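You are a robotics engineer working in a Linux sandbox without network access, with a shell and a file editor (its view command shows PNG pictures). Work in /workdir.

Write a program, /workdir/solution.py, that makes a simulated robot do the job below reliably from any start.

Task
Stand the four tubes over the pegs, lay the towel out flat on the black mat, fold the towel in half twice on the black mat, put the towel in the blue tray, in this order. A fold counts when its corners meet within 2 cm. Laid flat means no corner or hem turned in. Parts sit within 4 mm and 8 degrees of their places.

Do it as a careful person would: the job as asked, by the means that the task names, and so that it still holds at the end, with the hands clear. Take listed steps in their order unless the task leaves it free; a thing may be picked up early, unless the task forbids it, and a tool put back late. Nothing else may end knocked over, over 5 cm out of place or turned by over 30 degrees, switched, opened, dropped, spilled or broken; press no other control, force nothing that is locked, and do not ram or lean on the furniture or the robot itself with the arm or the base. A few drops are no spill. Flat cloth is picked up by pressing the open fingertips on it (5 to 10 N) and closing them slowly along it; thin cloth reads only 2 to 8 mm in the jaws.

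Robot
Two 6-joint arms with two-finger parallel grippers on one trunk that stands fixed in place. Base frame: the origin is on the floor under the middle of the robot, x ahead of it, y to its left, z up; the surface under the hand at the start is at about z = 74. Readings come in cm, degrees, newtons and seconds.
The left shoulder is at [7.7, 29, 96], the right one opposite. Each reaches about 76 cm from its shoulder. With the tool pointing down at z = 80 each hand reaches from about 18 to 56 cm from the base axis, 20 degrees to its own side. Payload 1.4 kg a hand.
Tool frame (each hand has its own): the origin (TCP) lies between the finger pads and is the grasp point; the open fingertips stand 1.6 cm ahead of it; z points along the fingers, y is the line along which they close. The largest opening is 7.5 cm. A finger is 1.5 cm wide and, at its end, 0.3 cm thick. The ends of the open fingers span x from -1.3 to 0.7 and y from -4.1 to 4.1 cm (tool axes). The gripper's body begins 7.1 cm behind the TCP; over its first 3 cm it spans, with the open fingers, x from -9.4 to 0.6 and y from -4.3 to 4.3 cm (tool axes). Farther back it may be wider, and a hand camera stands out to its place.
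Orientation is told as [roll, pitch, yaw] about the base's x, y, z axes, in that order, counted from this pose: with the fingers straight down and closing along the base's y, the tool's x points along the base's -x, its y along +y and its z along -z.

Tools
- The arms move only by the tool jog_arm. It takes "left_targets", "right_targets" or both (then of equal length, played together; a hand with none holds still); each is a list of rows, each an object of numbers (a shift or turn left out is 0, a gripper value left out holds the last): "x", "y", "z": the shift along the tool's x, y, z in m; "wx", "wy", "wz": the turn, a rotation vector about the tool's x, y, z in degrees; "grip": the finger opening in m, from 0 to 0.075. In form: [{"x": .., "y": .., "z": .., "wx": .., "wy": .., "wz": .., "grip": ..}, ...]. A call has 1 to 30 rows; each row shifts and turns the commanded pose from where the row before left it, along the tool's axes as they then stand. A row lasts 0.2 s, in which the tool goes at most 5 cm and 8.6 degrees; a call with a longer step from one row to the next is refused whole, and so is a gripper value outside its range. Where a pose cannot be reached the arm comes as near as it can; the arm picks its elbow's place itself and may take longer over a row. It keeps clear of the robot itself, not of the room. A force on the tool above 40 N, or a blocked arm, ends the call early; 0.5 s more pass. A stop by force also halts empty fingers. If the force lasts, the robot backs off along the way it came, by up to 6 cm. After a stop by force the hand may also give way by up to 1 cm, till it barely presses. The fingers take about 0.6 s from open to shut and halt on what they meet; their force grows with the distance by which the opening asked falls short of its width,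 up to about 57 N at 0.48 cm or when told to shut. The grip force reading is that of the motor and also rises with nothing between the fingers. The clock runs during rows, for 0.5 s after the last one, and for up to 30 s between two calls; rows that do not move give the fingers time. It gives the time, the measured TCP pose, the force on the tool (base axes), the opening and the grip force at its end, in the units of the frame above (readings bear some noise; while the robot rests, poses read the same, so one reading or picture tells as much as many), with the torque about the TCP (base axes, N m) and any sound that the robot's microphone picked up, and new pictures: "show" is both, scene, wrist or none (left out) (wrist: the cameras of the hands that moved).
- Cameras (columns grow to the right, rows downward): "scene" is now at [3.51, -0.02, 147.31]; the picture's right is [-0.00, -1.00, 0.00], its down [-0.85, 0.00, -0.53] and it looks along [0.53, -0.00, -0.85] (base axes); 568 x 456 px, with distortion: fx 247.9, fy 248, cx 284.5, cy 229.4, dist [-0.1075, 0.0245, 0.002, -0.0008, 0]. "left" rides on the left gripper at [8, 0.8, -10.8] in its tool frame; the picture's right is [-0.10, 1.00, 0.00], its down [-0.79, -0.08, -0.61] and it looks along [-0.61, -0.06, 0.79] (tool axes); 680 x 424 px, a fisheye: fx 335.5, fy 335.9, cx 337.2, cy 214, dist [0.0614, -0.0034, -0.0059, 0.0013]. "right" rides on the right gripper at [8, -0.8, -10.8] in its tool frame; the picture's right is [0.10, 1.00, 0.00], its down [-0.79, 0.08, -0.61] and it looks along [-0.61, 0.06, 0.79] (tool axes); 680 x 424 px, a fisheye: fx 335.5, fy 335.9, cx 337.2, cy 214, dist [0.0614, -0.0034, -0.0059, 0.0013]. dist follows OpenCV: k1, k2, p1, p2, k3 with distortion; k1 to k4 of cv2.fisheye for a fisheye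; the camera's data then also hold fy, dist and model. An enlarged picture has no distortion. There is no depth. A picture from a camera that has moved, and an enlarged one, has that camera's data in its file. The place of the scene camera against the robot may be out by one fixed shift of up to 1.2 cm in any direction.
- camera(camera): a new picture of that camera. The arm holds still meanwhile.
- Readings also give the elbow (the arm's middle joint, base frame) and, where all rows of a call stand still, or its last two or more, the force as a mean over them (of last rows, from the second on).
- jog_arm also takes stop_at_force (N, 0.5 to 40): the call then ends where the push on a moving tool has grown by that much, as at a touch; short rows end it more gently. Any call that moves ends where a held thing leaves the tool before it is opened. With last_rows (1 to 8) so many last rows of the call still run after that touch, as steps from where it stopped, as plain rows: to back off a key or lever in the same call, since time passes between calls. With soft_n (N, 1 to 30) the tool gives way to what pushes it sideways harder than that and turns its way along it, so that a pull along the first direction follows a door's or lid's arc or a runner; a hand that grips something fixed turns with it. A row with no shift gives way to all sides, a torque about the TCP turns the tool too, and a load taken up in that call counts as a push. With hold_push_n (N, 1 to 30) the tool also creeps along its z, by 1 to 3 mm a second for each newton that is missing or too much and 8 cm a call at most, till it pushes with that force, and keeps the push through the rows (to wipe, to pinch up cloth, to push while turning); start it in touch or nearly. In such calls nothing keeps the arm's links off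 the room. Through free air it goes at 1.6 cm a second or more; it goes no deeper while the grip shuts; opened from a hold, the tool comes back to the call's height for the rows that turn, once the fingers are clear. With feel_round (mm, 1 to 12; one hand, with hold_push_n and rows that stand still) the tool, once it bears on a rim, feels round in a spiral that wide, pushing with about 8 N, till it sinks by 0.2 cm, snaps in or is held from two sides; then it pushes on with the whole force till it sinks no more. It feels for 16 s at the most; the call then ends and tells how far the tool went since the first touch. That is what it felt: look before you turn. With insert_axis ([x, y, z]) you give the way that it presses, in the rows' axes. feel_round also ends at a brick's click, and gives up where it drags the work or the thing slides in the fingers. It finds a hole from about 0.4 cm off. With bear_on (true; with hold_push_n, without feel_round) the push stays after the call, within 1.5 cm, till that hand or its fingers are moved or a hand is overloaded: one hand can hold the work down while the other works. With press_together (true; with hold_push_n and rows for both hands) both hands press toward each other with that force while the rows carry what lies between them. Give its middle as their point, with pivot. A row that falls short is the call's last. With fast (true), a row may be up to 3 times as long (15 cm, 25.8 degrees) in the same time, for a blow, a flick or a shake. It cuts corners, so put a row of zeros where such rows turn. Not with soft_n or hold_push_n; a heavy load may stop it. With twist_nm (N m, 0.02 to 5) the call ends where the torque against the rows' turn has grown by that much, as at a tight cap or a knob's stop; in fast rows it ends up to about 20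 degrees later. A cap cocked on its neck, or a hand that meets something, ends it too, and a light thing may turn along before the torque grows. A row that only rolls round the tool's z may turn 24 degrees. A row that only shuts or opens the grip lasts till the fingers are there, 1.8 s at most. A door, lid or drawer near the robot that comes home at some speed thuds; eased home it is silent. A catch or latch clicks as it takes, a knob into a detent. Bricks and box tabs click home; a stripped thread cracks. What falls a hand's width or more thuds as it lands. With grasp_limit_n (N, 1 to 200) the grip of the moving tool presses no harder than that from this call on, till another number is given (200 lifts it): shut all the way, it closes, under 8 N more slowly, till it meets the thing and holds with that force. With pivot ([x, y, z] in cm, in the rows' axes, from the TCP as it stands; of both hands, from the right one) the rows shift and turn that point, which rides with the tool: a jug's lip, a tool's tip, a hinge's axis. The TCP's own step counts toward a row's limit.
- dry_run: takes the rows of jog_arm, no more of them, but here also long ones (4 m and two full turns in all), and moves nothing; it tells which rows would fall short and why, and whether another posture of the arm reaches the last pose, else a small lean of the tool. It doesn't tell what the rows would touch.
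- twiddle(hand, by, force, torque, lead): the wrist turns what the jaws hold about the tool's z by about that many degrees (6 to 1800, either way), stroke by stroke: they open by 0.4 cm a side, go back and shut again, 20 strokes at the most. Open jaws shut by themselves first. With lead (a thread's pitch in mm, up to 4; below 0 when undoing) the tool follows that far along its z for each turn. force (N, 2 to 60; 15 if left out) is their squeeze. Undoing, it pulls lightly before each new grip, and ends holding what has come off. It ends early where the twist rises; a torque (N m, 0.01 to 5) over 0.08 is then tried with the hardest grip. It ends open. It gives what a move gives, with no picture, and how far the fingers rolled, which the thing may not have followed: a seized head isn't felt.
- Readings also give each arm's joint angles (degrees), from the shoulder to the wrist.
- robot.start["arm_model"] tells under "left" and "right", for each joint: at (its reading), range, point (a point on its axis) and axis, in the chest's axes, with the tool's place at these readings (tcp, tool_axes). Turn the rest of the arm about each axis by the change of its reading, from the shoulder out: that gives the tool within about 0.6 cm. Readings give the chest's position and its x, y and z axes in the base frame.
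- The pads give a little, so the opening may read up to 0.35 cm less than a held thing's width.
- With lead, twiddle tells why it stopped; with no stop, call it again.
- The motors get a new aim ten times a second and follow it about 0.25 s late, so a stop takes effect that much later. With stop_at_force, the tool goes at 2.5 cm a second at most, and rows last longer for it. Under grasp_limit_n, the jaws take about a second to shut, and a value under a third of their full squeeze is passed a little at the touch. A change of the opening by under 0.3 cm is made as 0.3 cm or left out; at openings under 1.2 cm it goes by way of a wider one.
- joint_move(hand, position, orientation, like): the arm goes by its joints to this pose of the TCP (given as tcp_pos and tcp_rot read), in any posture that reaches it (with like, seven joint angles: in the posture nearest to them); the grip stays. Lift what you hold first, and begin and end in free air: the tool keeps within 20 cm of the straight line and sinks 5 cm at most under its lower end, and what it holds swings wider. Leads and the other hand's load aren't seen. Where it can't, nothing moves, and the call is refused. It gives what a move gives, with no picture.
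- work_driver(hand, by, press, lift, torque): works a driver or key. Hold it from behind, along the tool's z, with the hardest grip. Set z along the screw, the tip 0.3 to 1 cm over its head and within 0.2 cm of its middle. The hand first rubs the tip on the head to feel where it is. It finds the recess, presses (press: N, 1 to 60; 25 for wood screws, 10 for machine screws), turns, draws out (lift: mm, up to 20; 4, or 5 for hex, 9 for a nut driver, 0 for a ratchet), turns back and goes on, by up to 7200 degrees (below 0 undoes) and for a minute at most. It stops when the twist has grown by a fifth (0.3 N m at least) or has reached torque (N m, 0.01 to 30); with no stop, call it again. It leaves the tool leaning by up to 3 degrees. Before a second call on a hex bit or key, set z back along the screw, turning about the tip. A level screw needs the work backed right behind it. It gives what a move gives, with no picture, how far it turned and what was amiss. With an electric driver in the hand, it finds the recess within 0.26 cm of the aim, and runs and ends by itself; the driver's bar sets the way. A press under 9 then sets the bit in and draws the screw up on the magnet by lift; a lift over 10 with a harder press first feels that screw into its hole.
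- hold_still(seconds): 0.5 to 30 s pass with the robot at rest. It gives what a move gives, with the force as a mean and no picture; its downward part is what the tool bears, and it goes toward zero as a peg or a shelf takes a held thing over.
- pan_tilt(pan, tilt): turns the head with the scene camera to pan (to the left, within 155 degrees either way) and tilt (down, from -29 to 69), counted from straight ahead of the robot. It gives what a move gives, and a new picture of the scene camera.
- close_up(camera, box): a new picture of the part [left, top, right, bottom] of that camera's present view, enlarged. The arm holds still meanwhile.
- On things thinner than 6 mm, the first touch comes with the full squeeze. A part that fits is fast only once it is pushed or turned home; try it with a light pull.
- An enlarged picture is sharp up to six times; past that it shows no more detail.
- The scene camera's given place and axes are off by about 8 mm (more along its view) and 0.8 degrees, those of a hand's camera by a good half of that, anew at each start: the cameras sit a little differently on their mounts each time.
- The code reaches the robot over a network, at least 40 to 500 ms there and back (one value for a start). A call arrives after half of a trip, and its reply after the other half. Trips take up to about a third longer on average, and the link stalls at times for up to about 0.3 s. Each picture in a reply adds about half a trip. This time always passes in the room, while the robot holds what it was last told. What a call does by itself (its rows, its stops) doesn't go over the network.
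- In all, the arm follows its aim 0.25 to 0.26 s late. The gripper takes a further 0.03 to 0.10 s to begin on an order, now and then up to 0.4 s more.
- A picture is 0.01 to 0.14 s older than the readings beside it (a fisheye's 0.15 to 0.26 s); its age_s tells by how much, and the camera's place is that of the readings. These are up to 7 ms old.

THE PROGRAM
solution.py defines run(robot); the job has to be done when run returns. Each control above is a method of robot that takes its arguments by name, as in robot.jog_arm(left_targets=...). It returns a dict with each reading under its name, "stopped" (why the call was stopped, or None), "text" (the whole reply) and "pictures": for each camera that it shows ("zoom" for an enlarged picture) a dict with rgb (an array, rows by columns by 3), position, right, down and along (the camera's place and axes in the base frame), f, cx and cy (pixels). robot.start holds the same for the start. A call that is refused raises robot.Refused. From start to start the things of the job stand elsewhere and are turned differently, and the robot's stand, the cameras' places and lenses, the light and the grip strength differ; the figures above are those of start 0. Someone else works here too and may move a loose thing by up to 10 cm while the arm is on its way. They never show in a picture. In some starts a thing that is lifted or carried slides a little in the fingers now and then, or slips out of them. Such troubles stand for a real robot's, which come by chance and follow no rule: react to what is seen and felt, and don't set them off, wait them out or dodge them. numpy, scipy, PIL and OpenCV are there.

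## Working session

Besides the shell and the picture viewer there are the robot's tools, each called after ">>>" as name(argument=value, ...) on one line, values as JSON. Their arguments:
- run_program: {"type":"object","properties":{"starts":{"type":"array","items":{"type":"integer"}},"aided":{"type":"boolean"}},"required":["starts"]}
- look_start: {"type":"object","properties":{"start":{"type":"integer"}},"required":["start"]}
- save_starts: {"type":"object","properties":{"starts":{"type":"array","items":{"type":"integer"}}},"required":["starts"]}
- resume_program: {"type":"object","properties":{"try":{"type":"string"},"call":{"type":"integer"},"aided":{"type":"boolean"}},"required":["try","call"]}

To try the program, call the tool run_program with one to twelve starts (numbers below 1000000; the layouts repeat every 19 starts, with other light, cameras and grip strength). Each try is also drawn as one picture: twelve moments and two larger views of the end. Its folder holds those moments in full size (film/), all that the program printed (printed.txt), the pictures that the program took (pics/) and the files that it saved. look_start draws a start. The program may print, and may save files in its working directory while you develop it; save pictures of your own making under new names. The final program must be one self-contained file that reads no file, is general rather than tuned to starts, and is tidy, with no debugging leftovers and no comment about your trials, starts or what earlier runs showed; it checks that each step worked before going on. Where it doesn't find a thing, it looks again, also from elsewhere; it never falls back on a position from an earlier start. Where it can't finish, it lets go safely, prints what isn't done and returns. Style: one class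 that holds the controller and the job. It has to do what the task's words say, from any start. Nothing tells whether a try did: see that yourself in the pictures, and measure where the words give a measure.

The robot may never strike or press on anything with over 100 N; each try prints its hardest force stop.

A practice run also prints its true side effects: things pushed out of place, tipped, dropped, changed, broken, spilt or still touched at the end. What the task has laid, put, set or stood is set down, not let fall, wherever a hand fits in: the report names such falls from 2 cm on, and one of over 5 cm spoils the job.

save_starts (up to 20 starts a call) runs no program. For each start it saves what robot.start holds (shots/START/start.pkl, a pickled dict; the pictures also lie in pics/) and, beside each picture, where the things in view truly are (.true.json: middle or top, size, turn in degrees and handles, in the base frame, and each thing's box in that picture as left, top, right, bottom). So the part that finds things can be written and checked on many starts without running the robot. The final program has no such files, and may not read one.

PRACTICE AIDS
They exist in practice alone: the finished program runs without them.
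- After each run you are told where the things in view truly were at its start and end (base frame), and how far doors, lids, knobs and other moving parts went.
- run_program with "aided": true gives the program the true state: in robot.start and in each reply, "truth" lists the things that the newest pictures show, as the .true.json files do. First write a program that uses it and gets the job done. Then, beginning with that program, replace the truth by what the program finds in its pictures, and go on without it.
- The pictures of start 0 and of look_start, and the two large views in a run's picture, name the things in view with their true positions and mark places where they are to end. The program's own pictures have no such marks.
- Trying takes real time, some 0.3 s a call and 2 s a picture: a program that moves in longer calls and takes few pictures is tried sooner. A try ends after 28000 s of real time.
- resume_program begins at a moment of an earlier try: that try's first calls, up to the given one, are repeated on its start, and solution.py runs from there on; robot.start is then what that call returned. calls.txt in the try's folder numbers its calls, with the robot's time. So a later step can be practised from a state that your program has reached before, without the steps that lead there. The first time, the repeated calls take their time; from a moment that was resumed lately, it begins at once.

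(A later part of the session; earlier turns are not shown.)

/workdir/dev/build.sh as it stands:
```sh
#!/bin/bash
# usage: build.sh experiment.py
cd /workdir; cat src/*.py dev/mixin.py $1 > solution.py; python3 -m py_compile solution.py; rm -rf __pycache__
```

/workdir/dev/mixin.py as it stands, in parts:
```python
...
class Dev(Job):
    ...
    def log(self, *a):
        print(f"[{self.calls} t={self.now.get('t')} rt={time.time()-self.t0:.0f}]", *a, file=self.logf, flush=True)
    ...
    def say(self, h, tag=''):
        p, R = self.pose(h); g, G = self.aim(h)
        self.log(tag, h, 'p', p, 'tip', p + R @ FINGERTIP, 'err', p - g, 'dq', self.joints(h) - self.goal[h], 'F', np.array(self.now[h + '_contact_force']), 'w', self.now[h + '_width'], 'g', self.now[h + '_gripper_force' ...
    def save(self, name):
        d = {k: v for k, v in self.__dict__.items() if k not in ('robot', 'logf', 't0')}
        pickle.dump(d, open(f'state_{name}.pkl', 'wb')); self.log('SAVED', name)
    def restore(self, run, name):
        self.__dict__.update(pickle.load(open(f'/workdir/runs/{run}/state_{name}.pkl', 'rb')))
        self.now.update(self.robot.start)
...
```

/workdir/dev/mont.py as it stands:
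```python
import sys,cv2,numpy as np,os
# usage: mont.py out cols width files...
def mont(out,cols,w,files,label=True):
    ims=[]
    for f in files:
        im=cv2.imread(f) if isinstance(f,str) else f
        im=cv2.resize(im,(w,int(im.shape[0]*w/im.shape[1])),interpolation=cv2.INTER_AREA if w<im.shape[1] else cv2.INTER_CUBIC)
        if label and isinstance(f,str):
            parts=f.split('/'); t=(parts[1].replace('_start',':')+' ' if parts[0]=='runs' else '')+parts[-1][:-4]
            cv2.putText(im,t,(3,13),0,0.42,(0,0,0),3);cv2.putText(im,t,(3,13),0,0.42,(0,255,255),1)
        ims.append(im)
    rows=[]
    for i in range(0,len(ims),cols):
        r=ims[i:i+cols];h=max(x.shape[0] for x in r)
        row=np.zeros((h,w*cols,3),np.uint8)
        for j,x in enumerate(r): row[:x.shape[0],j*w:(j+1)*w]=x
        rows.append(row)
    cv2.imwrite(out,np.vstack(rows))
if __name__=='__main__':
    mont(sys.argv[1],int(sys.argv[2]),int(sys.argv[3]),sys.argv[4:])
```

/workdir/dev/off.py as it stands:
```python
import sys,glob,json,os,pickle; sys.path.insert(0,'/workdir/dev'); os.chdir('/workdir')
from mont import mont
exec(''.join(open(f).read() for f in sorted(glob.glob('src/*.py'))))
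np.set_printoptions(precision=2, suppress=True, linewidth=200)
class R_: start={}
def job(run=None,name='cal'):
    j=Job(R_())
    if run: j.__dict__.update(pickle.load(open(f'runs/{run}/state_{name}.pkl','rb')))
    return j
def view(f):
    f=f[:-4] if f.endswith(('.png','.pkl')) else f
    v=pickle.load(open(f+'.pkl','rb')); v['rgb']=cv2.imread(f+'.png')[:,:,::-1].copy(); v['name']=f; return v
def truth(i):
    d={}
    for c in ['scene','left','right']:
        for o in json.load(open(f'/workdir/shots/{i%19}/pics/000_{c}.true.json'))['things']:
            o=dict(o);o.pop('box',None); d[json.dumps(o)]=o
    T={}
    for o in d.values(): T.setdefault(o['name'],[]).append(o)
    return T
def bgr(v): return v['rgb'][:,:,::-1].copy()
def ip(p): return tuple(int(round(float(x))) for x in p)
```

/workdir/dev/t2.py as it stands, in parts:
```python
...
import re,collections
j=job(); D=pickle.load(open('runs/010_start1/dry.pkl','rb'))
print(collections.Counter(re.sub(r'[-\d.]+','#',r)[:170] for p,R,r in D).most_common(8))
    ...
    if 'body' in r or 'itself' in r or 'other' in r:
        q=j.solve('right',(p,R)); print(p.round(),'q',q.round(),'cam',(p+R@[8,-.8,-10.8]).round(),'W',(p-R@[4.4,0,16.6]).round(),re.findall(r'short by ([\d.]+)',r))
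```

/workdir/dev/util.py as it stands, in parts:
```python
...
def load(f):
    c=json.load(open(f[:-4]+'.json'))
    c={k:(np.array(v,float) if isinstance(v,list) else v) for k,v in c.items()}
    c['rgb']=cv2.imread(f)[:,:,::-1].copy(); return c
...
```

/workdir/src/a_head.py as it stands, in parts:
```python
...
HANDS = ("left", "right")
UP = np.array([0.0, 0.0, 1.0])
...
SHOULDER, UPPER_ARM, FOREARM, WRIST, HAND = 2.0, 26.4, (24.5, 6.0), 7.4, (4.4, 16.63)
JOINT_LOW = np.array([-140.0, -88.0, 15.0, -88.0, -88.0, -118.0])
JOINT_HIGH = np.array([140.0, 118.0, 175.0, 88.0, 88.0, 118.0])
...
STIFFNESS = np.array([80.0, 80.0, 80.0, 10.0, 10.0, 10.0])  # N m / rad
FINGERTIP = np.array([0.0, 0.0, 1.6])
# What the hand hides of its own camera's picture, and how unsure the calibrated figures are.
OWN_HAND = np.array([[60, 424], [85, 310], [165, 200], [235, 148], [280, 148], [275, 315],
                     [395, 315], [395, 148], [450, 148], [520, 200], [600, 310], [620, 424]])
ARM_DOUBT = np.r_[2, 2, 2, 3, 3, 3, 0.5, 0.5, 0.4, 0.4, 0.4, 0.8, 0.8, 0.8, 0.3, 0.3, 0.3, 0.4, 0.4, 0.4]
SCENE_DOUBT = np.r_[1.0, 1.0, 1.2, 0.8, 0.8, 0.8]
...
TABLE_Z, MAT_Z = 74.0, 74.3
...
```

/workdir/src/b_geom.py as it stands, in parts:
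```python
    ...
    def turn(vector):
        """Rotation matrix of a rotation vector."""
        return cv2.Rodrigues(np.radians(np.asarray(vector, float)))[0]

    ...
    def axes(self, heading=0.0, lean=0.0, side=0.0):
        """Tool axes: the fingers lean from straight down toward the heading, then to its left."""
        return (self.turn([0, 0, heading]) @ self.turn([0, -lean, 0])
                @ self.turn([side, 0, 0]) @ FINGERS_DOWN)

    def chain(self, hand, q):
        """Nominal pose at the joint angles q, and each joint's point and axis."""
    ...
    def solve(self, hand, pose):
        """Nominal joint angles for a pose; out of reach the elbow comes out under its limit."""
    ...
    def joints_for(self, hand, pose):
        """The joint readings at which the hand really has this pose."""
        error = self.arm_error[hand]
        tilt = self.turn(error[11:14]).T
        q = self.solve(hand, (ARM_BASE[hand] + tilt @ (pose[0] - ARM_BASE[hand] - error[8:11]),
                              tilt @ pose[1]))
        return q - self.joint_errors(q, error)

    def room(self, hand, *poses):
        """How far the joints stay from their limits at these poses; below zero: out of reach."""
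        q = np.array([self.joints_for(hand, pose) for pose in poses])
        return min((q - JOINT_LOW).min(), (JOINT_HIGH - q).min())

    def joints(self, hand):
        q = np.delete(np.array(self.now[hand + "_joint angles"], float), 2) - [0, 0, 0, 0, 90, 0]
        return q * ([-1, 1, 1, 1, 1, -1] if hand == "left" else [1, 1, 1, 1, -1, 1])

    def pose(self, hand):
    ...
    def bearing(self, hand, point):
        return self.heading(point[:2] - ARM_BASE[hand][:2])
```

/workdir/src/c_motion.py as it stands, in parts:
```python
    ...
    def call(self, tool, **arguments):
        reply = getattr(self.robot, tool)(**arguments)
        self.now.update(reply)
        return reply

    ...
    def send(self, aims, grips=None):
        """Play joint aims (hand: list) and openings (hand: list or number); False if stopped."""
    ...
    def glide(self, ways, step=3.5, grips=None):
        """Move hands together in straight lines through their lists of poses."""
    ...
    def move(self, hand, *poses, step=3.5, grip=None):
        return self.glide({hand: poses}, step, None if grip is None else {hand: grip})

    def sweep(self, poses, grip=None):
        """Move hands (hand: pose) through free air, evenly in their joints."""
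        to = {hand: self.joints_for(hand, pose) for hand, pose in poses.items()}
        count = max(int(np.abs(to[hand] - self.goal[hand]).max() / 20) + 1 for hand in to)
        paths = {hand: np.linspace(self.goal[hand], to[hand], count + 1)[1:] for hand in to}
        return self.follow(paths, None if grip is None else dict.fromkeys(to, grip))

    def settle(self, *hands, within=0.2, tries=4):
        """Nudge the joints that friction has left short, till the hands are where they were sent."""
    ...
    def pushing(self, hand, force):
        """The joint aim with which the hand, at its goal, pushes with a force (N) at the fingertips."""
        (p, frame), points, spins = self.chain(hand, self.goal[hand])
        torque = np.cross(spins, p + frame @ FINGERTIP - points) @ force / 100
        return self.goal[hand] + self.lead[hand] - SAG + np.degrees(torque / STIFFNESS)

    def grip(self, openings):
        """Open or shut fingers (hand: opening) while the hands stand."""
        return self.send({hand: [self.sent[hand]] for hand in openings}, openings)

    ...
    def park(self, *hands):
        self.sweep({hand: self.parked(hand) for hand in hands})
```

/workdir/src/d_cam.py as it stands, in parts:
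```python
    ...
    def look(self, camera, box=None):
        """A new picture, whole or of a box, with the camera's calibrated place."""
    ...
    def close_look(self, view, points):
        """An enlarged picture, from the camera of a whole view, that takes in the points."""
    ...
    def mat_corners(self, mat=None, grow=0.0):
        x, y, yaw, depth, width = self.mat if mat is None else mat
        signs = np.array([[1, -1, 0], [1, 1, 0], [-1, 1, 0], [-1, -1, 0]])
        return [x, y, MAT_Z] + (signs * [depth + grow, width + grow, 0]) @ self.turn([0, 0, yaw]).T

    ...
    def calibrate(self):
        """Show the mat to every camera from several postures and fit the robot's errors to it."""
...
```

View /workdir/pics/m.png

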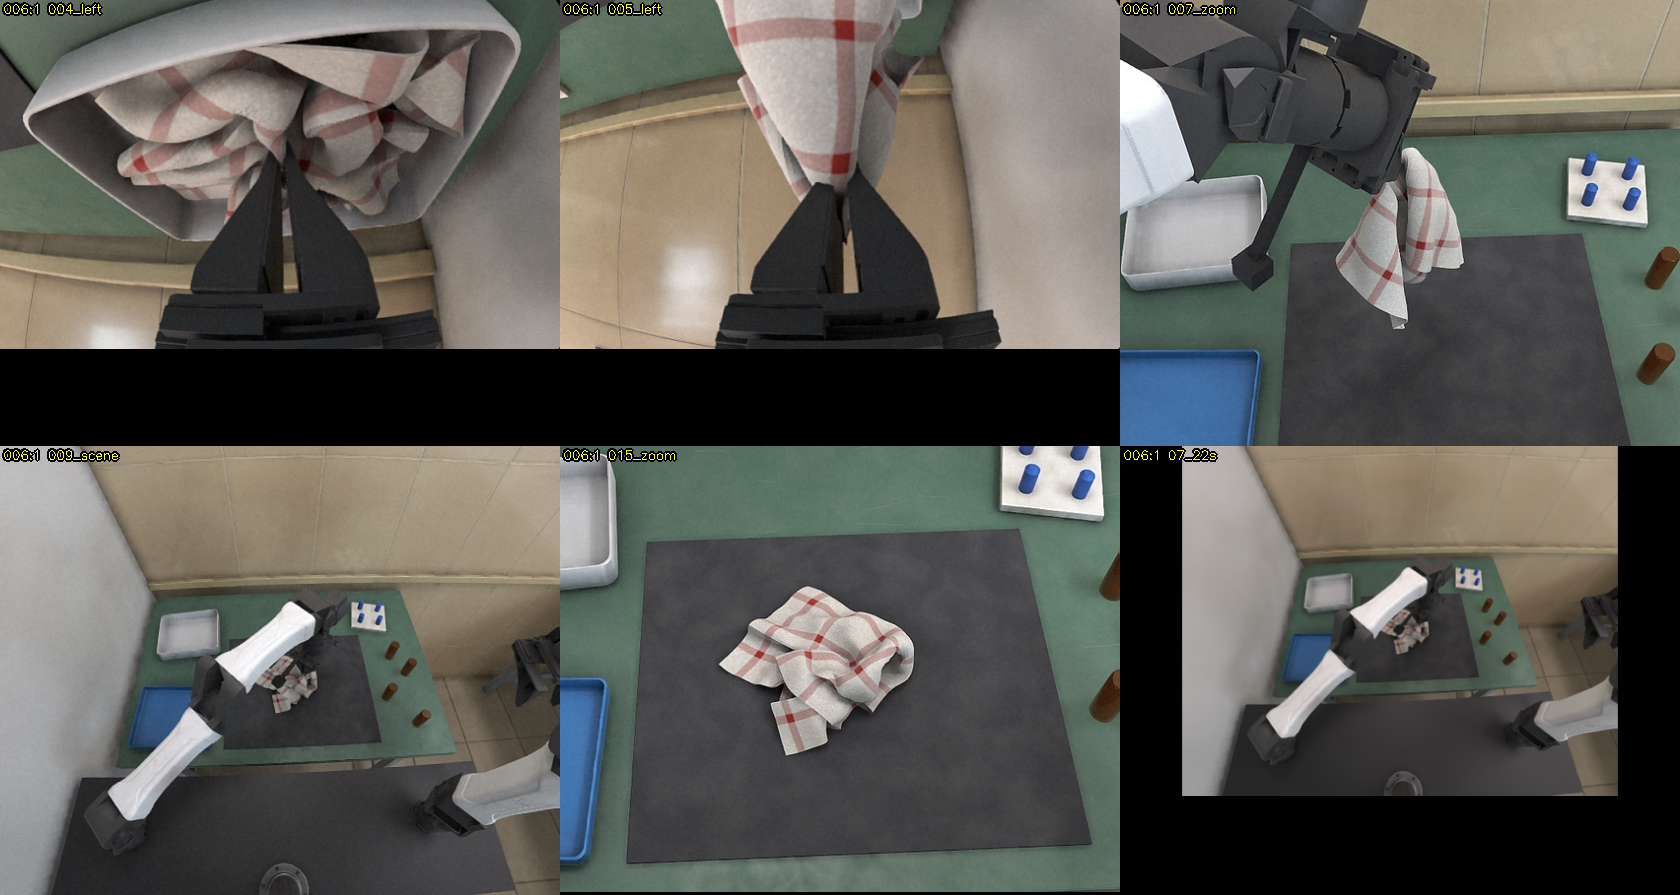

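```bash
cd /workdir; cat > dev/t3.py <<'E'
from off import *
import re,collections
j=job(); D=pickle.load(open('runs/010_start1/dry.pkl','rb'))
print(collections.Counter(re.sub(r'[-\d.]+','#',r)[:200] for p,R,r in D).most_common(8))
X=[];Y=[]
for p,R,r in D:
    bad='body' in r or 'itself' in r
    q=j.solve('right',(p,R)); (pp,RR),pts,_=j.chain('right',q)
    cam=p+R@[8,-.8,-10.8]
    X.append((p,R,q,pts,cam)); Y.append(bad)
Y=np.array(Y); print(Y.sum(),len(Y))
# distance to plate box: x<=xf, z in [z0,z1]
def dist(P,xf,z0,z1):
    dx=P[...,0]-xf; dz=np.maximum(z0-P[...,2],P[...,2]-z1)
    return np.where((dx>0)&(dz>0),np.hypot(dx,dz),np.maximum(dx,dz))
P=np.array([[p,p+R@[0,0,-7],p+R@[-4.4,0,-11],cam,pts[4],pts[3],(pts[3]*2+pts[2])/3] for p,R,q,pts,cam in X])
Q=np.array([x[2] for x in X])
from scipy.optimize import differential_evolution as de
def sc(v): return (dist(P,v[0],v[1],v[2])-v[3:]).min(1)
def loss(v):
    s=sc(v); return np.sum(np.minimum(np.logaddexp(0,np.where(Y,s,-s)*1.5),4))
r=de(loss,[(8,22),(60,92),(80,100)]+[(0,10)]*7,seed=0,maxiter=300,tol=1e-4)
print(r.x,r.fun); s=sc(r.x)
for i in np.argsort(s):
    if (Y[i] and s[i]>-0.5) or (not Y[i] and s[i]<0.5): print(Y[i],round(s[i],1),P[i,0].round(),Q[i].round(),(dist(P[i],*r.x[:3])-r.x[3:]).argmin(),re.findall(r'short by ([\d.]+)',D[i][2]))
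E
cd dev; python3 t3.py
```

```text
[('every row is in reach', 339), ("right hand would fall short: row # (row #: the arm would meet the robot's body; short by # cm and # degrees; no clear posture reaches the last pose from here)", 62), ("right hand would fall short: row # (row #: the arm would meet the robot's body; short by # cm and # degrees; no clear posture reaches the last pose from here; it does with the tool turned by [#, #, #]", 45), ("right hand would fall short: row # (row #: the arm would meet the robot's body; short by # cm and # degrees; another posture of the arm reaches the last pose)", 4)]
111 450
[14.09 81.57 83.1   5.34  5.23 10.    4.86  0.88  2.14  0.63] 45.520941241917924
False -3.4 [ 28. -17.  76.] [ 57.  25. 148.   1. -27. -85.] 2 []
False -2.1 [ 16. -37.  86.] [-29.   6. 136.  65.   8. -63.] 0 []
False -1.6 [ 25. -34.  74.] [-38.  26. 150.  12.  16.  70.] 2 []
False -1.0 [ 28. -27.  80.] [-31.  16. 160.   2.  40.  91.] 2 []
False -0.7 [ 18. -33.  80.] [  1.  22. 137.  46. -12.   4.] 0 []
True -0.2 [ 14. -15.  89.] [ 97. -73. 171.  35. -42.  20.] 3 ['12.9']
True -0.1 [18.  2. 74.] [ 47.  44. 123.  12.  35.  84.] 3 ['0.6']
True -0.1 [ 31. -36.  76.] [-37.  23. 147.  -6.  37.   2.] 3 ['0.6']
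True -0.1 [25. -1. 74.] [ 48.  30. 144. -25.  30. -67.] 2 ['1.8']
False -0.1 [ 28. -20.  74.] [ 34.  31. 131.  21. -20.  24.] 3 []
True -0.0 [ 21. -17.  74.] [ 30.  22. 145.  20.  25. -78.] 2 ['1.1']
True 0.1 [ 21. -30.  74.] [  8.  23. 147.  29.  10. -92.] 2 ['0.7']
True 0.1 [ 19. -12.  83.] [ 45.  44.  97.  79.  20. -35.] 0 ['1.4']
True 0.1 [ 19. -10.  80.] [ 47.  40. 105.  62.  20. -27.] 0 ['2.0']
False 0.3 [ 29. -37.  74.] [-47.  36. 145.  -2.  36.  53.] 2 []
False 0.3 [ 25. -13.  80.] [ 23.   1. 161.  -9.  16.  54.] 3 []
False 0.4 [ 29. -36.  76.] [-41.  24. 148.   8.  25.  68.] 2 []
True 0.4 [ 14. -26.  89.] [ -4. -46. 153.  66.   4.  51.] 0 ['3.8']
False 0.4 [ 26. -24.  76.] [-27.  39. 146.  13.  42.  70.] 2 []
False 0.5 [ 22. -32.  74.] [ 10.  31. 140.  24. -12. -20.] 3 []
True 0.5 [ 20. -20.  80.] [ 21.  25. 130.  58.  30. -95.] 0 ['1.2']
True 0.7 [ 29. -33.  74.] [-17.  25. 173. -56.  23. -45.] 2 ['3.4']
True 1.0 [ 20. -40.  76.] [-27.  27. 134.  45. -24. 100.] 2 ['1.6']
True 7.0 [ 18. -13.  99.] [ 34. -72. 159.  28.  28. -13.] 3 ['8.3']
True 9.9 [ 23. -42. 101.] [-32. -70. 152.  32.  -1.  -5.] 3 ['8.0']
True 12.8 [ 19. -20. 101.] [ 53. -65. 141.  53. -23.  30.] 3 ['3.7']
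```

```bash
cd /workdir; python3 - <<'E'
import re
s=open('src/a_head.py').read()
s=s.replace("ARM_DOUBT = np.r_[2, 2, 2, 3, 3, 3, 0.5, 0.5, 0.4, 0.4, 0.4, 0.8, 0.8, 0.8, 0.3, 0.3, 0.3, 0.4, 0.4, 0.4]",
"ARM_DOUBT = np.r_[2, 2, 2, 3, 3, 3, 0.5, 0.5, 1.2, 1.2, 1.2, 0.3, 0.3, 0.3, 0.3, 0.3, 0.5, 0.4, 0.4, 0.4]")
s=s.replace("JOINT_LOW = np.array([-140.0, -88.0,","JOINT_LOW = np.array([-140.0, -60.0,")
s=s.replace("FINGERTIP = np.array([0.0, 0.0, 1.6])\n","""FINGERTIP = np.array([0.0, 0.0, 1.6])
# The front edge (x, z) of the robot's own base plate, and the parts of a hand (place, radius) that it stops.
PLATE_EDGE = (14.1, 82.3)
HAND_PARTS = np.array([[0, 0, 0, 6.5], [-4.4, 0, -11, 11.5], [8, 0, -10.8, 6.0]])
""")
open('src/a_head.py','w').write(s)
s=open('src/b_geom.py').read()
old=s[s.index("    def room("):s.index("    def joints(self, hand)")]
new='''    def room(self, hand, *poses):
        """How far the arm stays from its limits and from the robot at these poses; below zero: out of reach."""
        q = np.array([self.joints_for(hand, pose) for pose in poses])
        read = [self.chain(hand, angles)[0] for angles in q]
        x, _, z = np.array([p + HAND_PARTS[:, :3] @ frame.T for p, frame in read]).T
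        clear = np.hypot(np.maximum(x - PLATE_EDGE[0], 0), z - PLATE_EDGE[1]).T - HAND_PARTS[:, 3]
        return min((q - JOINT_LOW).min(), (JOINT_HIGH - q).min(), 3 * clear.min())

'''
s=s.replace(old,new)
open('src/b_geom.py','w').write(s)
E
cat > dev/e7.py <<'E'
def run(robot):
    j=Dev(robot); T=j.truth('black mat')[0]; tub=j.truth('low tub')[0]
    j.calibrate(); j.log('mat',j.mat,T); j.log([len(e) for v,e in j.sightings])
    for h in HANDS: j.log(h,j.arm_error[h])
    j.log(j.scene_error); j.save('cal')
    h='left'; v=j.look('scene'); tub=j.truth('low tub')[0]; j.log(j.truth('towel'))
    c=np.array(tub['centre']); j.close_look(v,c+np.array([[12,12,0],[-12,-12,0],[12,-12,0],[-12,12,0]]))
    p=np.array([c[0],c[1],77.]); R=j.axes(j.bearing(h,p),25)
    j.sweep({h:(p+[-3,0,12],R)},grip=5); j.say(h,'above'); j.look(h)
    j.move(h,(p,R),step=2); j.say(h,'down')
    j.grip({h:0}); j.say(h,'shut')
    m=np.array([j.mat[0],j.mat[1],MAT_Z])
    top=(m+[5,-10,32],j.axes(-35,35))
    j.move(h,(p+[-5,0,30],j.axes(0,35)),top); j.say(h,'top'); j.call('hold_still',seconds=1)
    v=j.look('scene'); j.log(j.truth('towel')); j.close_look(v,m+np.array([[20,20,30],[-10,-20,0],[20,-20,30],[-10,20,0]]))
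    j.move(h,(m+[5,-10,22],j.axes(-35,25)),(m+[-3,14,4],j.axes(-25,10)),step=2.5); j.say(h,'laid')
    j.grip({h:4}); j.move(h,(m+[-3,16,16],j.axes(-25,10))); j.park(h)
    v=j.look('scene'); j.log(j.truth('towel')); j.close_look(v,j.mat_corners(grow=3)); j.save('heap')
E
dev/build.sh dev/e7.py
```

```text
(no output)
```

>>> run_program(starts=[1,3,6], aided=true)

```text
start 1: the program crashed; ended at 91 s after 57 calls; force stops 0; side effects: none; picture: runs/011_start1/film.png
truly, at the start (base frame, cm): peg drainer middle [68.2, -32.3, 76.5], turned -11.0 degrees; rinsed tube middle [46.2, -39.5, 77.3], turned 118.0 degrees; rinsed tube middle [52.4, -36.0, 77.3], turned 145.0 degrees; rinsed tube middle [30.0, -38.7, 77.3], turned -11.0 degrees; rinsed tube middle [38.3, -31.7, 77.3], turned 26.0 degrees; towel middle [61.9, 27.5, 75.9], its own corners [[57.2, 32.6, 77.2], [57.3, 18.4, 74.5], [70.6, 19.3, 74.5], [68.7, 36.3, 74.8]], 31% lying open; black mat top [43.0, -6.5, 74.3], turned -90.0 degrees; tray top [34.4, 28.4, 74.4], turned -92.0 degrees; blue tray middle [34.4, 28.4, 75.1], turned -92.0 degrees; low tub middle [62.4, 27.4, 76.0], turned -85.0 degrees
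truly, at the end (base frame, cm): peg drainer middle [68.2, -32.3, 76.5], turned -11.0 degrees; rinsed tube middle [46.2, -39.5, 77.3], turned 118.0 degrees; rinsed tube middle [52.4, -36.0, 77.3], turned 145.0 degrees; rinsed tube middle [30.0, -38.7, 77.3], turned -11.0 degrees; rinsed tube middle [38.3, -31.7, 77.3], turned 26.0 degrees; towel middle [61.9, 27.5, 75.9], its own corners [[57.2, 32.6, 77.2], [57.3, 18.4, 74.5], [70.6, 19.3, 74.5], [68.7, 36.3, 74.8]], 31% lying open; black mat top [43.0, -6.5, 74.3], turned -90.0 degrees; tray top [34.4, 28.4, 74.4], turned -92.0 degrees; blue tray middle [34.4, 28.4, 75.1], turned -92.0 degrees
Traceback (most recent call last):
  File "solution.py", line 526, in run
    h='left'; v=j.look('scene'); tub=j.truth('low tub')[0]; j.log(j.truth('towel'))
                                     ~~~~~~~~~~~~~~~~~~^^^
IndexError: list index out of range

start 3: the program crashed; ended at 103 s after 57 calls; force stops 0; side effects: none; picture: runs/011_start3/film.png
truly, at the start (base frame, cm): peg drainer middle [62.3, -29.4, 76.5], turned 109.0 degrees; rinsed tube middle [26.5, -30.2, 77.3], turned -111.0 degrees; rinsed tube middle [50.4, -34.0, 77.3], turned -137.0 degrees; rinsed tube middle [28.7, -37.2, 77.3], turned -163.0 degrees; rinsed tube middle [37.0, -30.3, 77.3], turned -27.0 degrees; towel middle [59.8, 31.7, 75.9], its own corners [[55.1, 36.9, 77.2], [55.0, 22.7, 74.5], [68.4, 23.4, 74.5], [66.7, 40.4, 74.8]], 31% lying open; black mat top [43.0, -1.5, 74.3], turned -90.0 degrees; tray top [35.1, 34.4, 74.4], turned -94.0 degrees; blue tray middle [35.1, 34.4, 75.1], turned -94.0 degrees; low tub middle [60.2, 31.6, 76.0], turned -86.0 degrees
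truly, at the end (base frame, cm): peg drainer middle [62.3, -29.4, 76.5], turned 109.0 degrees; rinsed tube middle [26.5, -30.2, 77.3], turned -111.0 degrees; rinsed tube middle [50.4, -34.0, 77.3], turned -137.0 degrees; rinsed tube middle [28.7, -37.2, 77.3], turned -163.0 degrees; rinsed tube middle [37.0, -30.3, 77.3], turned -27.0 degrees; towel middle [59.8, 31.7, 75.9], its own corners [[55.1, 36.9, 77.2], [55.0, 22.7, 74.5], [68.4, 23.4, 74.5], [66.7, 40.4, 74.8]], 31% lying open; black mat top [43.0, -1.5, 74.3], turned -90.0 degrees; tray top [35.1, 34.4, 74.4], turned -94.0 degrees; blue tray middle [35.1, 34.4, 75.1], turned -94.0 degrees
Traceback (most recent call last):
  File "solution.py", line 526, in run
    h='left'; v=j.look('scene'); tub=j.truth('low tub')[0]; j.log(j.truth('towel'))
                                     ~~~~~~~~~~~~~~~~~~^^^
IndexError: list index out of range

start 6: the program crashed; ended at 0 s after 0 calls; force stops 0; side effects: none; picture: runs/011_start6/film.png
truly, at the start (base frame, cm): peg drainer middle [62.3, -33.4, 76.5], turned 22.0 degrees; rinsed tube middle [40.8, -29.6, 77.3], turned 3.0 degrees; rinsed tube middle [49.6, -30.5, 77.3], turned 83.0 degrees; rinsed tube middle [30.8, -29.5, 77.3], turned -57.0 degrees; rinsed tube middle [38.0, -39.5, 77.3], turned 110.0 degrees; towel middle [61.9, 34.8, 75.9], its own corners [[56.7, 39.5, 77.2], [58.1, 25.3, 74.5], [71.3, 27.4, 74.5], [67.9, 44.1, 74.8]], 31% lying open; black mat top [48.0, -1.5, 74.3], turned -90.0 degrees; tray top [40.2, 32.9, 74.4], turned -90.0 degrees; blue tray middle [40.2, 32.9, 75.1], turned -90.0 degrees
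truly, at the end (base frame, cm): peg drainer middle [62.3, -33.4, 76.5], turned 22.0 degrees; rinsed tube middle [40.8, -29.6, 77.3], turned 3.0 degrees; rinsed tube middle [49.6, -30.5, 77.3], turned 83.0 degrees; rinsed tube middle [30.8, -29.5, 77.3], turned -57.0 degrees; rinsed tube middle [38.0, -39.5, 77.3], turned 110.0 degrees; towel middle [61.9, 34.8, 75.9], its own corners [[56.7, 39.5, 77.2], [58.1, 25.3, 74.5], [71.3, 27.4, 74.5], [67.9, 44.1, 74.8]], 31% lying open; black mat top [48.0, -1.5, 74.3], turned -90.0 degrees; tray top [40.2, 32.9, 74.4], turned -90.0 degrees; blue tray middle [40.2, 32.9, 75.1], turned -90.0 degrees
Traceback (most recent call last):
  File "solution.py", line 522, in run
    j=Dev(robot); T=j.truth('black mat')[0]; tub=j.truth('low tub')[0]
                                                 ~~~~~~~~~~~~~~~~~~^^^
IndexError: list index out of range
```

```bash
cd /workdir; cat runs/011_start1/log.txt runs/011_start3/log.txt | cut -c1-260; ls runs/011_start1/v | tail -4; python3 dev/mont.py pics/m.png 2 700 runs/011_start1/v/0057_scene.png runs/011_start3/v/0057_scene.png
```

```text
[56 t=88.8 rt=89] mat [41.94 -6.47  0.3  18.14 21.16] {'name': 'black mat', 'top': [43.0, -6.5, 74.3], 'size': [41.6, 35.6], 'yaw': -90.0}
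[56 t=88.8 rt=89] [4, 3, 4, 4, 3, 3, 4, 3, 3, 4, 3, 2, 2, 3, 4, 4, 3]
[56 t=88.8 rt=89] left [ 0.56  0.61 -0.17  4.26 -1.15  0.58  0.    0.05  0.71  0.2  -0.3   0.23 -0.48  0.01 -0.13  0.    0.65 -0.24 -0.41 -0.24]
[56 t=88.8 rt=89] right [ 0.38 -0.18 -0.17 -1.09  0.5   1.17  0.16  0.3  -1.26 -0.52 -0.19 -0.36 -0.49  0.01  0.2   0.13 -0.63  0.05  0.37  0.22]
[56 t=88.8 rt=89] [-0.19 -0.37  0.21 -0.46 -0.38 -0.12]
[56 t=88.8 rt=89] SAVED cal
[56 t=99.7 rt=97] mat [43.56 -2.3  -1.23 18.15 21.18] {'name': 'black mat', 'top': [43.0, -1.5, 74.3], 'size': [41.6, 35.6], 'yaw': -90.0}
[56 t=99.7 rt=97] [4, 3, 3, 3, 2, 3, 4, 4, 3, 3, 3, 3, 2, 3, 4, 4, 2]
[56 t=99.7 rt=97] left [-0.81  0.25 -1.33 -4.1  -1.74 -0.25  0.27 -0.17 -1.14  0.5   0.13  0.21 -0.3  -0.02 -0.13  0.35 -0.32 -0.27 -0.04  0.03]
[56 t=99.7 rt=97] right [-0.28 -0.28  0.28  2.49 -2.16  4.65  0.23 -0.04  1.29 -0.36 -0.4  -0.24 -0.48 -0.01  0.15 -0.14 -1.25 -0.32  0.13  0.14]
[56 t=99.7 rt=97] [ 0.1  -0.13 -0.47 -0.66 -0.07  0.49]
[56 t=99.7 rt=97] SAVED cal
0055_right.pkl
0055_right.png
0057_scene.pkl
0057_scene.png
```

View /workdir/pics/m.png

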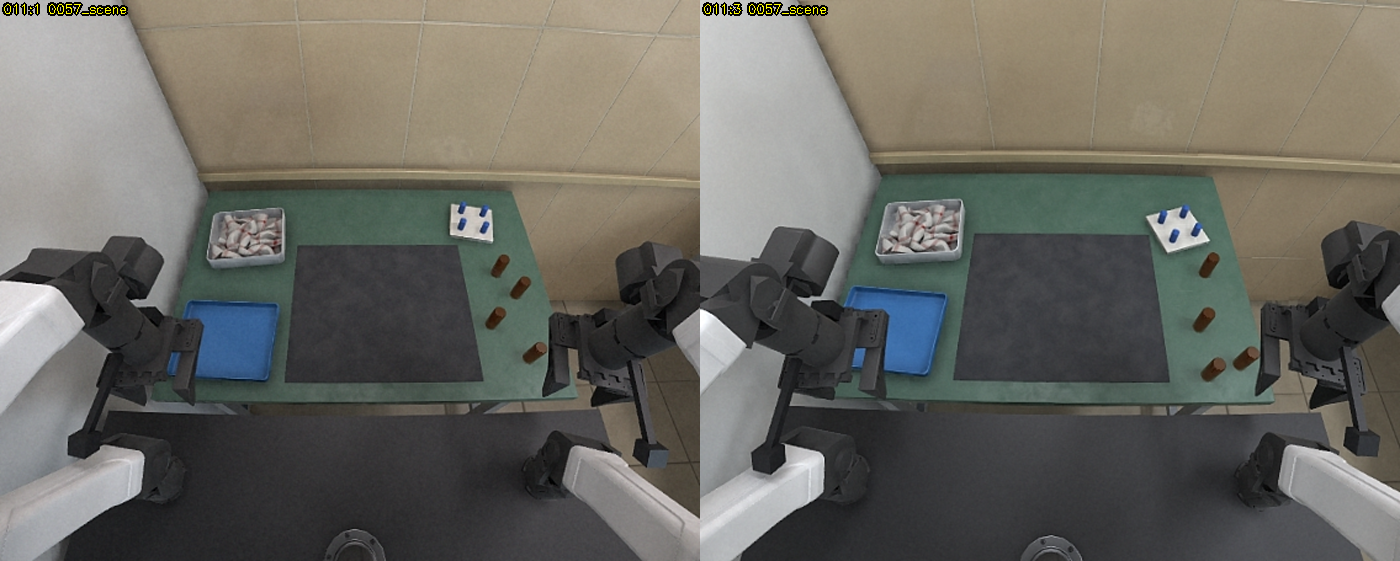

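```bash
cd /workdir; cat > dev/e7.py <<'E'
def run(robot):
    j=Dev(robot); j.restore('011_start1','cal')
    h='left'; v=j.look('scene'); tub=j.truth('towel')[0]
    c=np.array(tub['centre']); j.close_look(v,c+np.array([[12,12,0],[-12,-12,0],[12,-12,0],[-12,12,0]]))
    p=np.array([c[0]-1,c[1],77.]); R=j.axes(j.bearing(h,p),25)
    j.sweep({h:(p+[-3,0,12],R)},grip=5); j.say(h,'above'); j.look(h)
    j.move(h,(p,R),step=2); j.say(h,'down')
    j.grip({h:0}); j.say(h,'shut')
    m=np.array([j.mat[0],j.mat[1],MAT_Z])
    top=(m+[5,-10,32],j.axes(-35,35))
    j.move(h,(p+[-5,0,30],j.axes(0,35)),top); j.say(h,'top'); j.call('hold_still',seconds=1)
    v=j.look('scene'); j.log(j.truth('towel')); j.close_look(v,m+np.array([[20,20,30],[-10,-20,0],[20,-20,30],[-10,20,0]]))
    j.move(h,(m+[5,-10,22],j.axes(-35,25)),(m+[-3,14,4],j.axes(-25,10)),step=2.5); j.say(h,'laid')
    j.grip({h:4}); j.move(h,(m+[-3,16,16],j.axes(-25,10))); j.park(h)
    v=j.look('scene'); j.log(j.truth('towel')); j.close_look(v,j.mat_corners(grow=3)); j.save('heap')
E
dev/build.sh dev/e7.py; tail -3 runs/011_start1/calls.txt
```

```text
55 85.0 s camera
56 88.8 s jog_arm
57 90.9 s camera
```

>>> resume_program(try="011_start1", call=56, aided=true)

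```text
start 1: the program ran to its end; ended at 120 s after 16 calls; force stops 0; side effects: none; picture: runs/012_start1/film.png
truly, at the start (base frame, cm): peg drainer middle [68.2, -32.3, 76.5], turned -11.0 degrees; rinsed tube middle [46.2, -39.5, 77.3], turned 118.0 degrees; rinsed tube middle [52.4, -36.0, 77.3], turned 145.0 degrees; rinsed tube middle [30.0, -38.7, 77.3], turned -11.0 degrees; rinsed tube middle [38.3, -31.7, 77.3], turned 26.0 degrees; towel middle [61.9, 27.5, 75.9], its own corners [[57.2, 32.6, 77.2], [57.3, 18.4, 74.5], [70.6, 19.3, 74.5], [68.7, 36.3, 74.8]], 31% lying open; black mat top [43.0, -6.5, 74.3], turned -90.0 degrees; tray top [34.4, 28.4, 74.4], turned -92.0 degrees; blue tray middle [34.4, 28.4, 75.1], turned -92.0 degrees; low tub middle [62.4, 27.4, 76.0], turned -85.0 degrees
truly, at the end (base frame, cm): peg drainer middle [68.2, -32.3, 76.5], turned -11.0 degrees; rinsed tube middle [46.2, -39.5, 77.3], turned 118.0 degrees; rinsed tube middle [52.4, -36.0, 77.3], turned 145.0 degrees; rinsed tube middle [30.0, -38.7, 77.3], turned -11.0 degrees; rinsed tube middle [38.3, -31.7, 77.3], turned 26.0 degrees; towel middle [41.3, 2.7, 75.8], its own corners [[38.8, -9.0, 74.4], [36.5, -2.5, 74.8], [41.0, -3.8, 75.4], [52.9, -3.7, 74.4]], 24% lying open; black mat top [43.0, -6.5, 74.3], turned -90.0 degrees; tray top [34.4, 28.4, 74.4], turned -92.0 degrees; blue tray middle [34.4, 28.4, 75.1], turned -92.0 degrees
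```

```bash
cd /workdir; cat runs/012_start1/log.txt | cut -c1-300; ls runs/012_start1/v/*.png; python3 dev/mont.py pics/m.png 3 560 runs/012_start1/v/*_z.png runs/012_start1/v/*left.png; cat runs/012_start1/calls.txt | tail -18
```

```text
[59 t=93.6 rt=4] above left p [58.87 27.63 89.11] tip [59.6  27.6  87.68] err [0.97 0.13 0.11] dq [ 0.07  0.3  -0.19 -2.22  0.22  0.74] F [-10.   -0.5  -2.5] w 5.0 g 0.1
[61 t=96.7 rt=10] down left p [61.14 27.57 77.1 ] tip [61.83 27.54 75.66] err [0.24 0.07 0.1 ] dq [-0.05 -0.08  0.08 -0.62  0.27  0.64] F [-10.9   0.8   1.5] w 5.0 g 0.0
[62 t=99.3 rt=19] shut left p [61.42 27.55 77.36] tip [62.12 27.53 75.93] err [0.52 0.05 0.36] dq [-0.05 -0.08 -0.42 -0.62  0.27  0.64] F [-12.    0.4   2.3] w 0.3 g 55.0
[63 t=105.4 rt=43] top left p [ 42.49 -11.31 100.86] tip [ 43.23 -11.81  99.53] err [-0.02 -0.28  0.12] dq [-0.25 -1.56  3.1  -2.17  0.27 -0.54] F [-5.2  5.1 -1.9] w 0.29 g 54.8
[65 t=107.3 rt=49] [{'name': 'towel', 'centre': [43.8, -12.0, 93.8], 'corners': [[46.4, -20.4, 88.8], [48.5, -19.7, 85.3], [42.2, -3.6, 91.4], [36.4, -7.1, 91.4]], 'top_z': 101.5, 'own_corners': [[42.9, -10.0, 80.4], [40.9, -11.7, 86.0], [44.9, -14.8, 88.7], [48.5, -19.7, 85.3]], 'lies_open': 0.16}]
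[67 t=113.0 rt=66] laid left p [39.23  7.07 78.3 ] tip [39.49  6.93 76.73] err [ 0.28 -0.46 -0.  ] dq [-0.06  0.    0.01 -1.17 -0.58 -0.02] F [ 6.2 -6.2 -1.6] w 0.3 g 54.4
[71 t=118.8 rt=76] [{'name': 'towel', 'centre': [41.3, 2.7, 75.8], 'corners': [[38.8, -9.0, 74.4], [52.9, -3.7, 74.4], [39.6, 9.8, 77.1], [35.9, 8.6, 74.9]], 'top_z': 80.0, 'own_corners': [[38.8, -9.0, 74.4], [36.5, -2.5, 74.8], [41.0, -3.8, 75.4], [52.9, -3.7, 74.4]], 'lies_open': 0.24}]
[72 t=118.8 rt=77] SAVED heap
runs/012_start1/v/0057_scene.png
runs/012_start1/v/0058_scene_z.png
runs/012_start1/v/0060_left.png
runs/012_start1/v/0065_scene.png
runs/012_start1/v/0066_scene_z.png
runs/012_start1/v/0071_scene.png
runs/012_start1/v/0072_scene_z.png
55 85.0 s camera
56 88.8 s jog_arm
57 89.2 s camera
58 89.7 s close_up
59 93.6 s jog_arm
60 94.0 s camera
61 96.7 s jog_arm
62 99.3 s jog_arm
63 105.4 s jog_arm
64 107.3 s hold_still
65 107.6 s camera
66 108.2 s close_up
67 113.0 s jog_arm
68 114.3 s jog_arm
69 116.2 s jog_arm
70 118.8 s jog_arm
71 119.2 s camera
72 119.7 s close_up
```

View /workdir/pics/m.png

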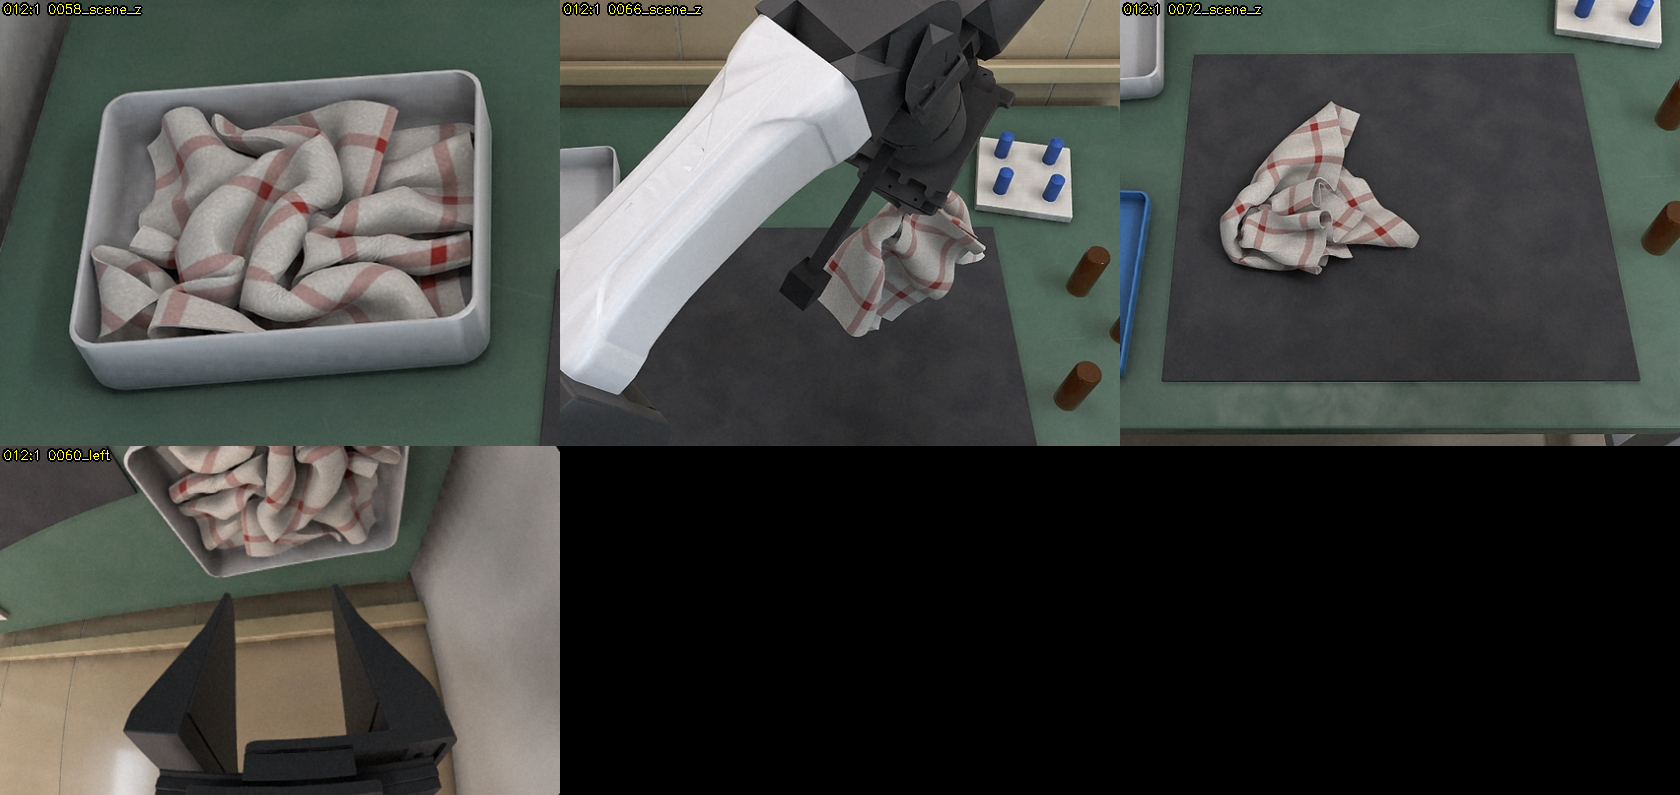

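```bash
cd /workdir; cat >> dev/mixin.py <<'E'
    def cal(self, p):
        T = np.array(self.mat_true)
        return (np.asarray(p, float) - T) @ self.turn([0, 0, self.mat[2]]).T + [self.mat[0], self.mat[1], MAT_Z]
    def corners_true(self):
        t = self.truth('towel')
        if self.truth('black mat'): self.mat_true = self.truth('black mat')[0]['top']
        return (self.cal(t[0]['own_corners']), t[0]['lies_open']) if t else (None, None)
    def shot(self, pts=None, tag=''):
        v = self.close_look(self.overview, self.mat_corners(grow=3) if pts is None else pts)
        c, o = self.corners_true()
        self.log('shot', v['name'], tag, None if c is None else c.round(1).tolist(), o, None if c is None else np.linalg.norm(c - np.roll(c, -1, 0), axis=1))
        return v
    def at_tip(self, tip, R):
        return np.asarray(tip, float) - R @ FINGERTIP, R
    def pinch0(self, holds, opening=4.0, force=7.0, rows=8, travel=True):
        hs = list(holds)
        P = lambda dz: {h: self.at_tip(holds[h][0] + dz * UP, holds[h][1]) for h in hs}
        if travel: self.sweep(P(9), grip=opening)
        self.glide({h: [p] for h, p in P(1.2).items()}, step=2.5, grips=dict.fromkeys(hs, opening)); self.settle(*hs)
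        for h in hs: self.say(h, 'near')
        self.glide({h: [p] for h, p in P(0).items()}, step=0.7)
        aims = {h: self.pushing(h, -force * UP) for h in hs}
        self.send({h: [aims[h]] * 2 for h in hs})
        for h in hs: self.say(h, 'push')
        self.send({h: [aims[h] + [0, 0, 0, 0, 0, 0.02 * (i % 2)] for i in range(rows)] for h in hs}, {h: np.linspace(opening, 0, rows + 1)[1:] for h in hs})
        for h in hs: self.say(h, 'shut')
E
cat > dev/e8.py <<'E'
def box(p,r=7): return np.array(p)+np.array([[r,r,0],[-r,-r,0],[r,-r,0],[-r,r,0]])
def run(robot):
    j=Dev(robot); j.restore('012_start1','heap'); j.shot(); c,_=j.corners_true()
    mid=c.mean(0)+[0,5,0]
    a=c[3]+[-2.0,0.8,0]; b=c[0]+[0.5,2.0,0]; a[2]=b[2]=MAT_Z
    holds={'left':(a,j.axes(-25,20)),'right':(b,j.axes(70,20))}
    for h in holds: j.log(h,j.room(h,j.at_tip(*holds[h])))
    j.pinch0(holds)
    j.look('left'); j.look('right')
    j.glide({h:[j.at_tip(holds[h][0]+4*UP,holds[h][1])] for h in holds},step=2)
    j.call('hold_still',seconds=.5); j.look('left'); j.look('right'); j.shot()
    m=np.array([j.mat[0],j.mat[1],MAT_Z])
    for w in (18,22,24,26,28):
        j.glide({'left':[j.at_tip(m+[8,w/2,32],j.axes(-30,40))],'right':[j.at_tip(m+[8,-w/2,32],j.axes(30,40))]})
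        j.call('hold_still',seconds=.5)
        for h in HANDS: j.say(h,f'w{w}')
        j.shot(m+np.array([[8,22,40],[8,-22,40],[0,-22,0],[0,22,0]]))
        j.save(f'w{w}')
E
dev/build.sh dev/e8.py
```

```text
(no output)
```

>>> resume_program(try="012_start1", call=72, aided=true)

```text
start 1: the program ran to its end; ended at 155 s after 29 calls; force stops 0; side effects: none; picture: runs/013_start1/film.png
truly, at the start (base frame, cm): peg drainer middle [68.2, -32.3, 76.5], turned -11.0 degrees; rinsed tube middle [46.2, -39.5, 77.3], turned 118.0 degrees; rinsed tube middle [52.4, -36.0, 77.3], turned 145.0 degrees; rinsed tube middle [30.0, -38.7, 77.3], turned -11.0 degrees; rinsed tube middle [38.3, -31.7, 77.3], turned 26.0 degrees; towel middle [61.9, 27.5, 75.9], its own corners [[57.2, 32.6, 77.2], [57.3, 18.4, 74.5], [70.6, 19.3, 74.5], [68.7, 36.3, 74.8]], 31% lying open; black mat top [43.0, -6.5, 74.3], turned -90.0 degrees; tray top [34.4, 28.4, 74.4], turned -92.0 degrees; blue tray middle [34.4, 28.4, 75.1], turned -92.0 degrees; low tub middle [62.4, 27.4, 76.0], turned -85.0 degrees
truly, at the end (base frame, cm): peg drainer middle [68.2, -32.3, 76.5], turned -11.0 degrees; rinsed tube middle [46.2, -39.5, 77.3], turned 118.0 degrees; rinsed tube middle [52.4, -36.0, 77.3], turned 145.0 degrees; rinsed tube middle [30.0, -38.7, 77.3], turned -11.0 degrees; rinsed tube middle [38.3, -31.7, 77.3], turned 26.0 degrees; towel middle [41.3, 2.7, 75.8], its own corners [[38.8, -9.0, 74.4], [36.5, -2.5, 74.8], [41.0, -3.8, 75.4], [52.9, -3.7, 74.4]], 24% lying open; black mat top [43.0, -6.5, 74.3], turned -90.0 degrees; tray top [34.4, 28.4, 74.4], turned -92.0 degrees; low tub middle [62.4, 27.4, 76.0], turned -85.0 degrees
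```

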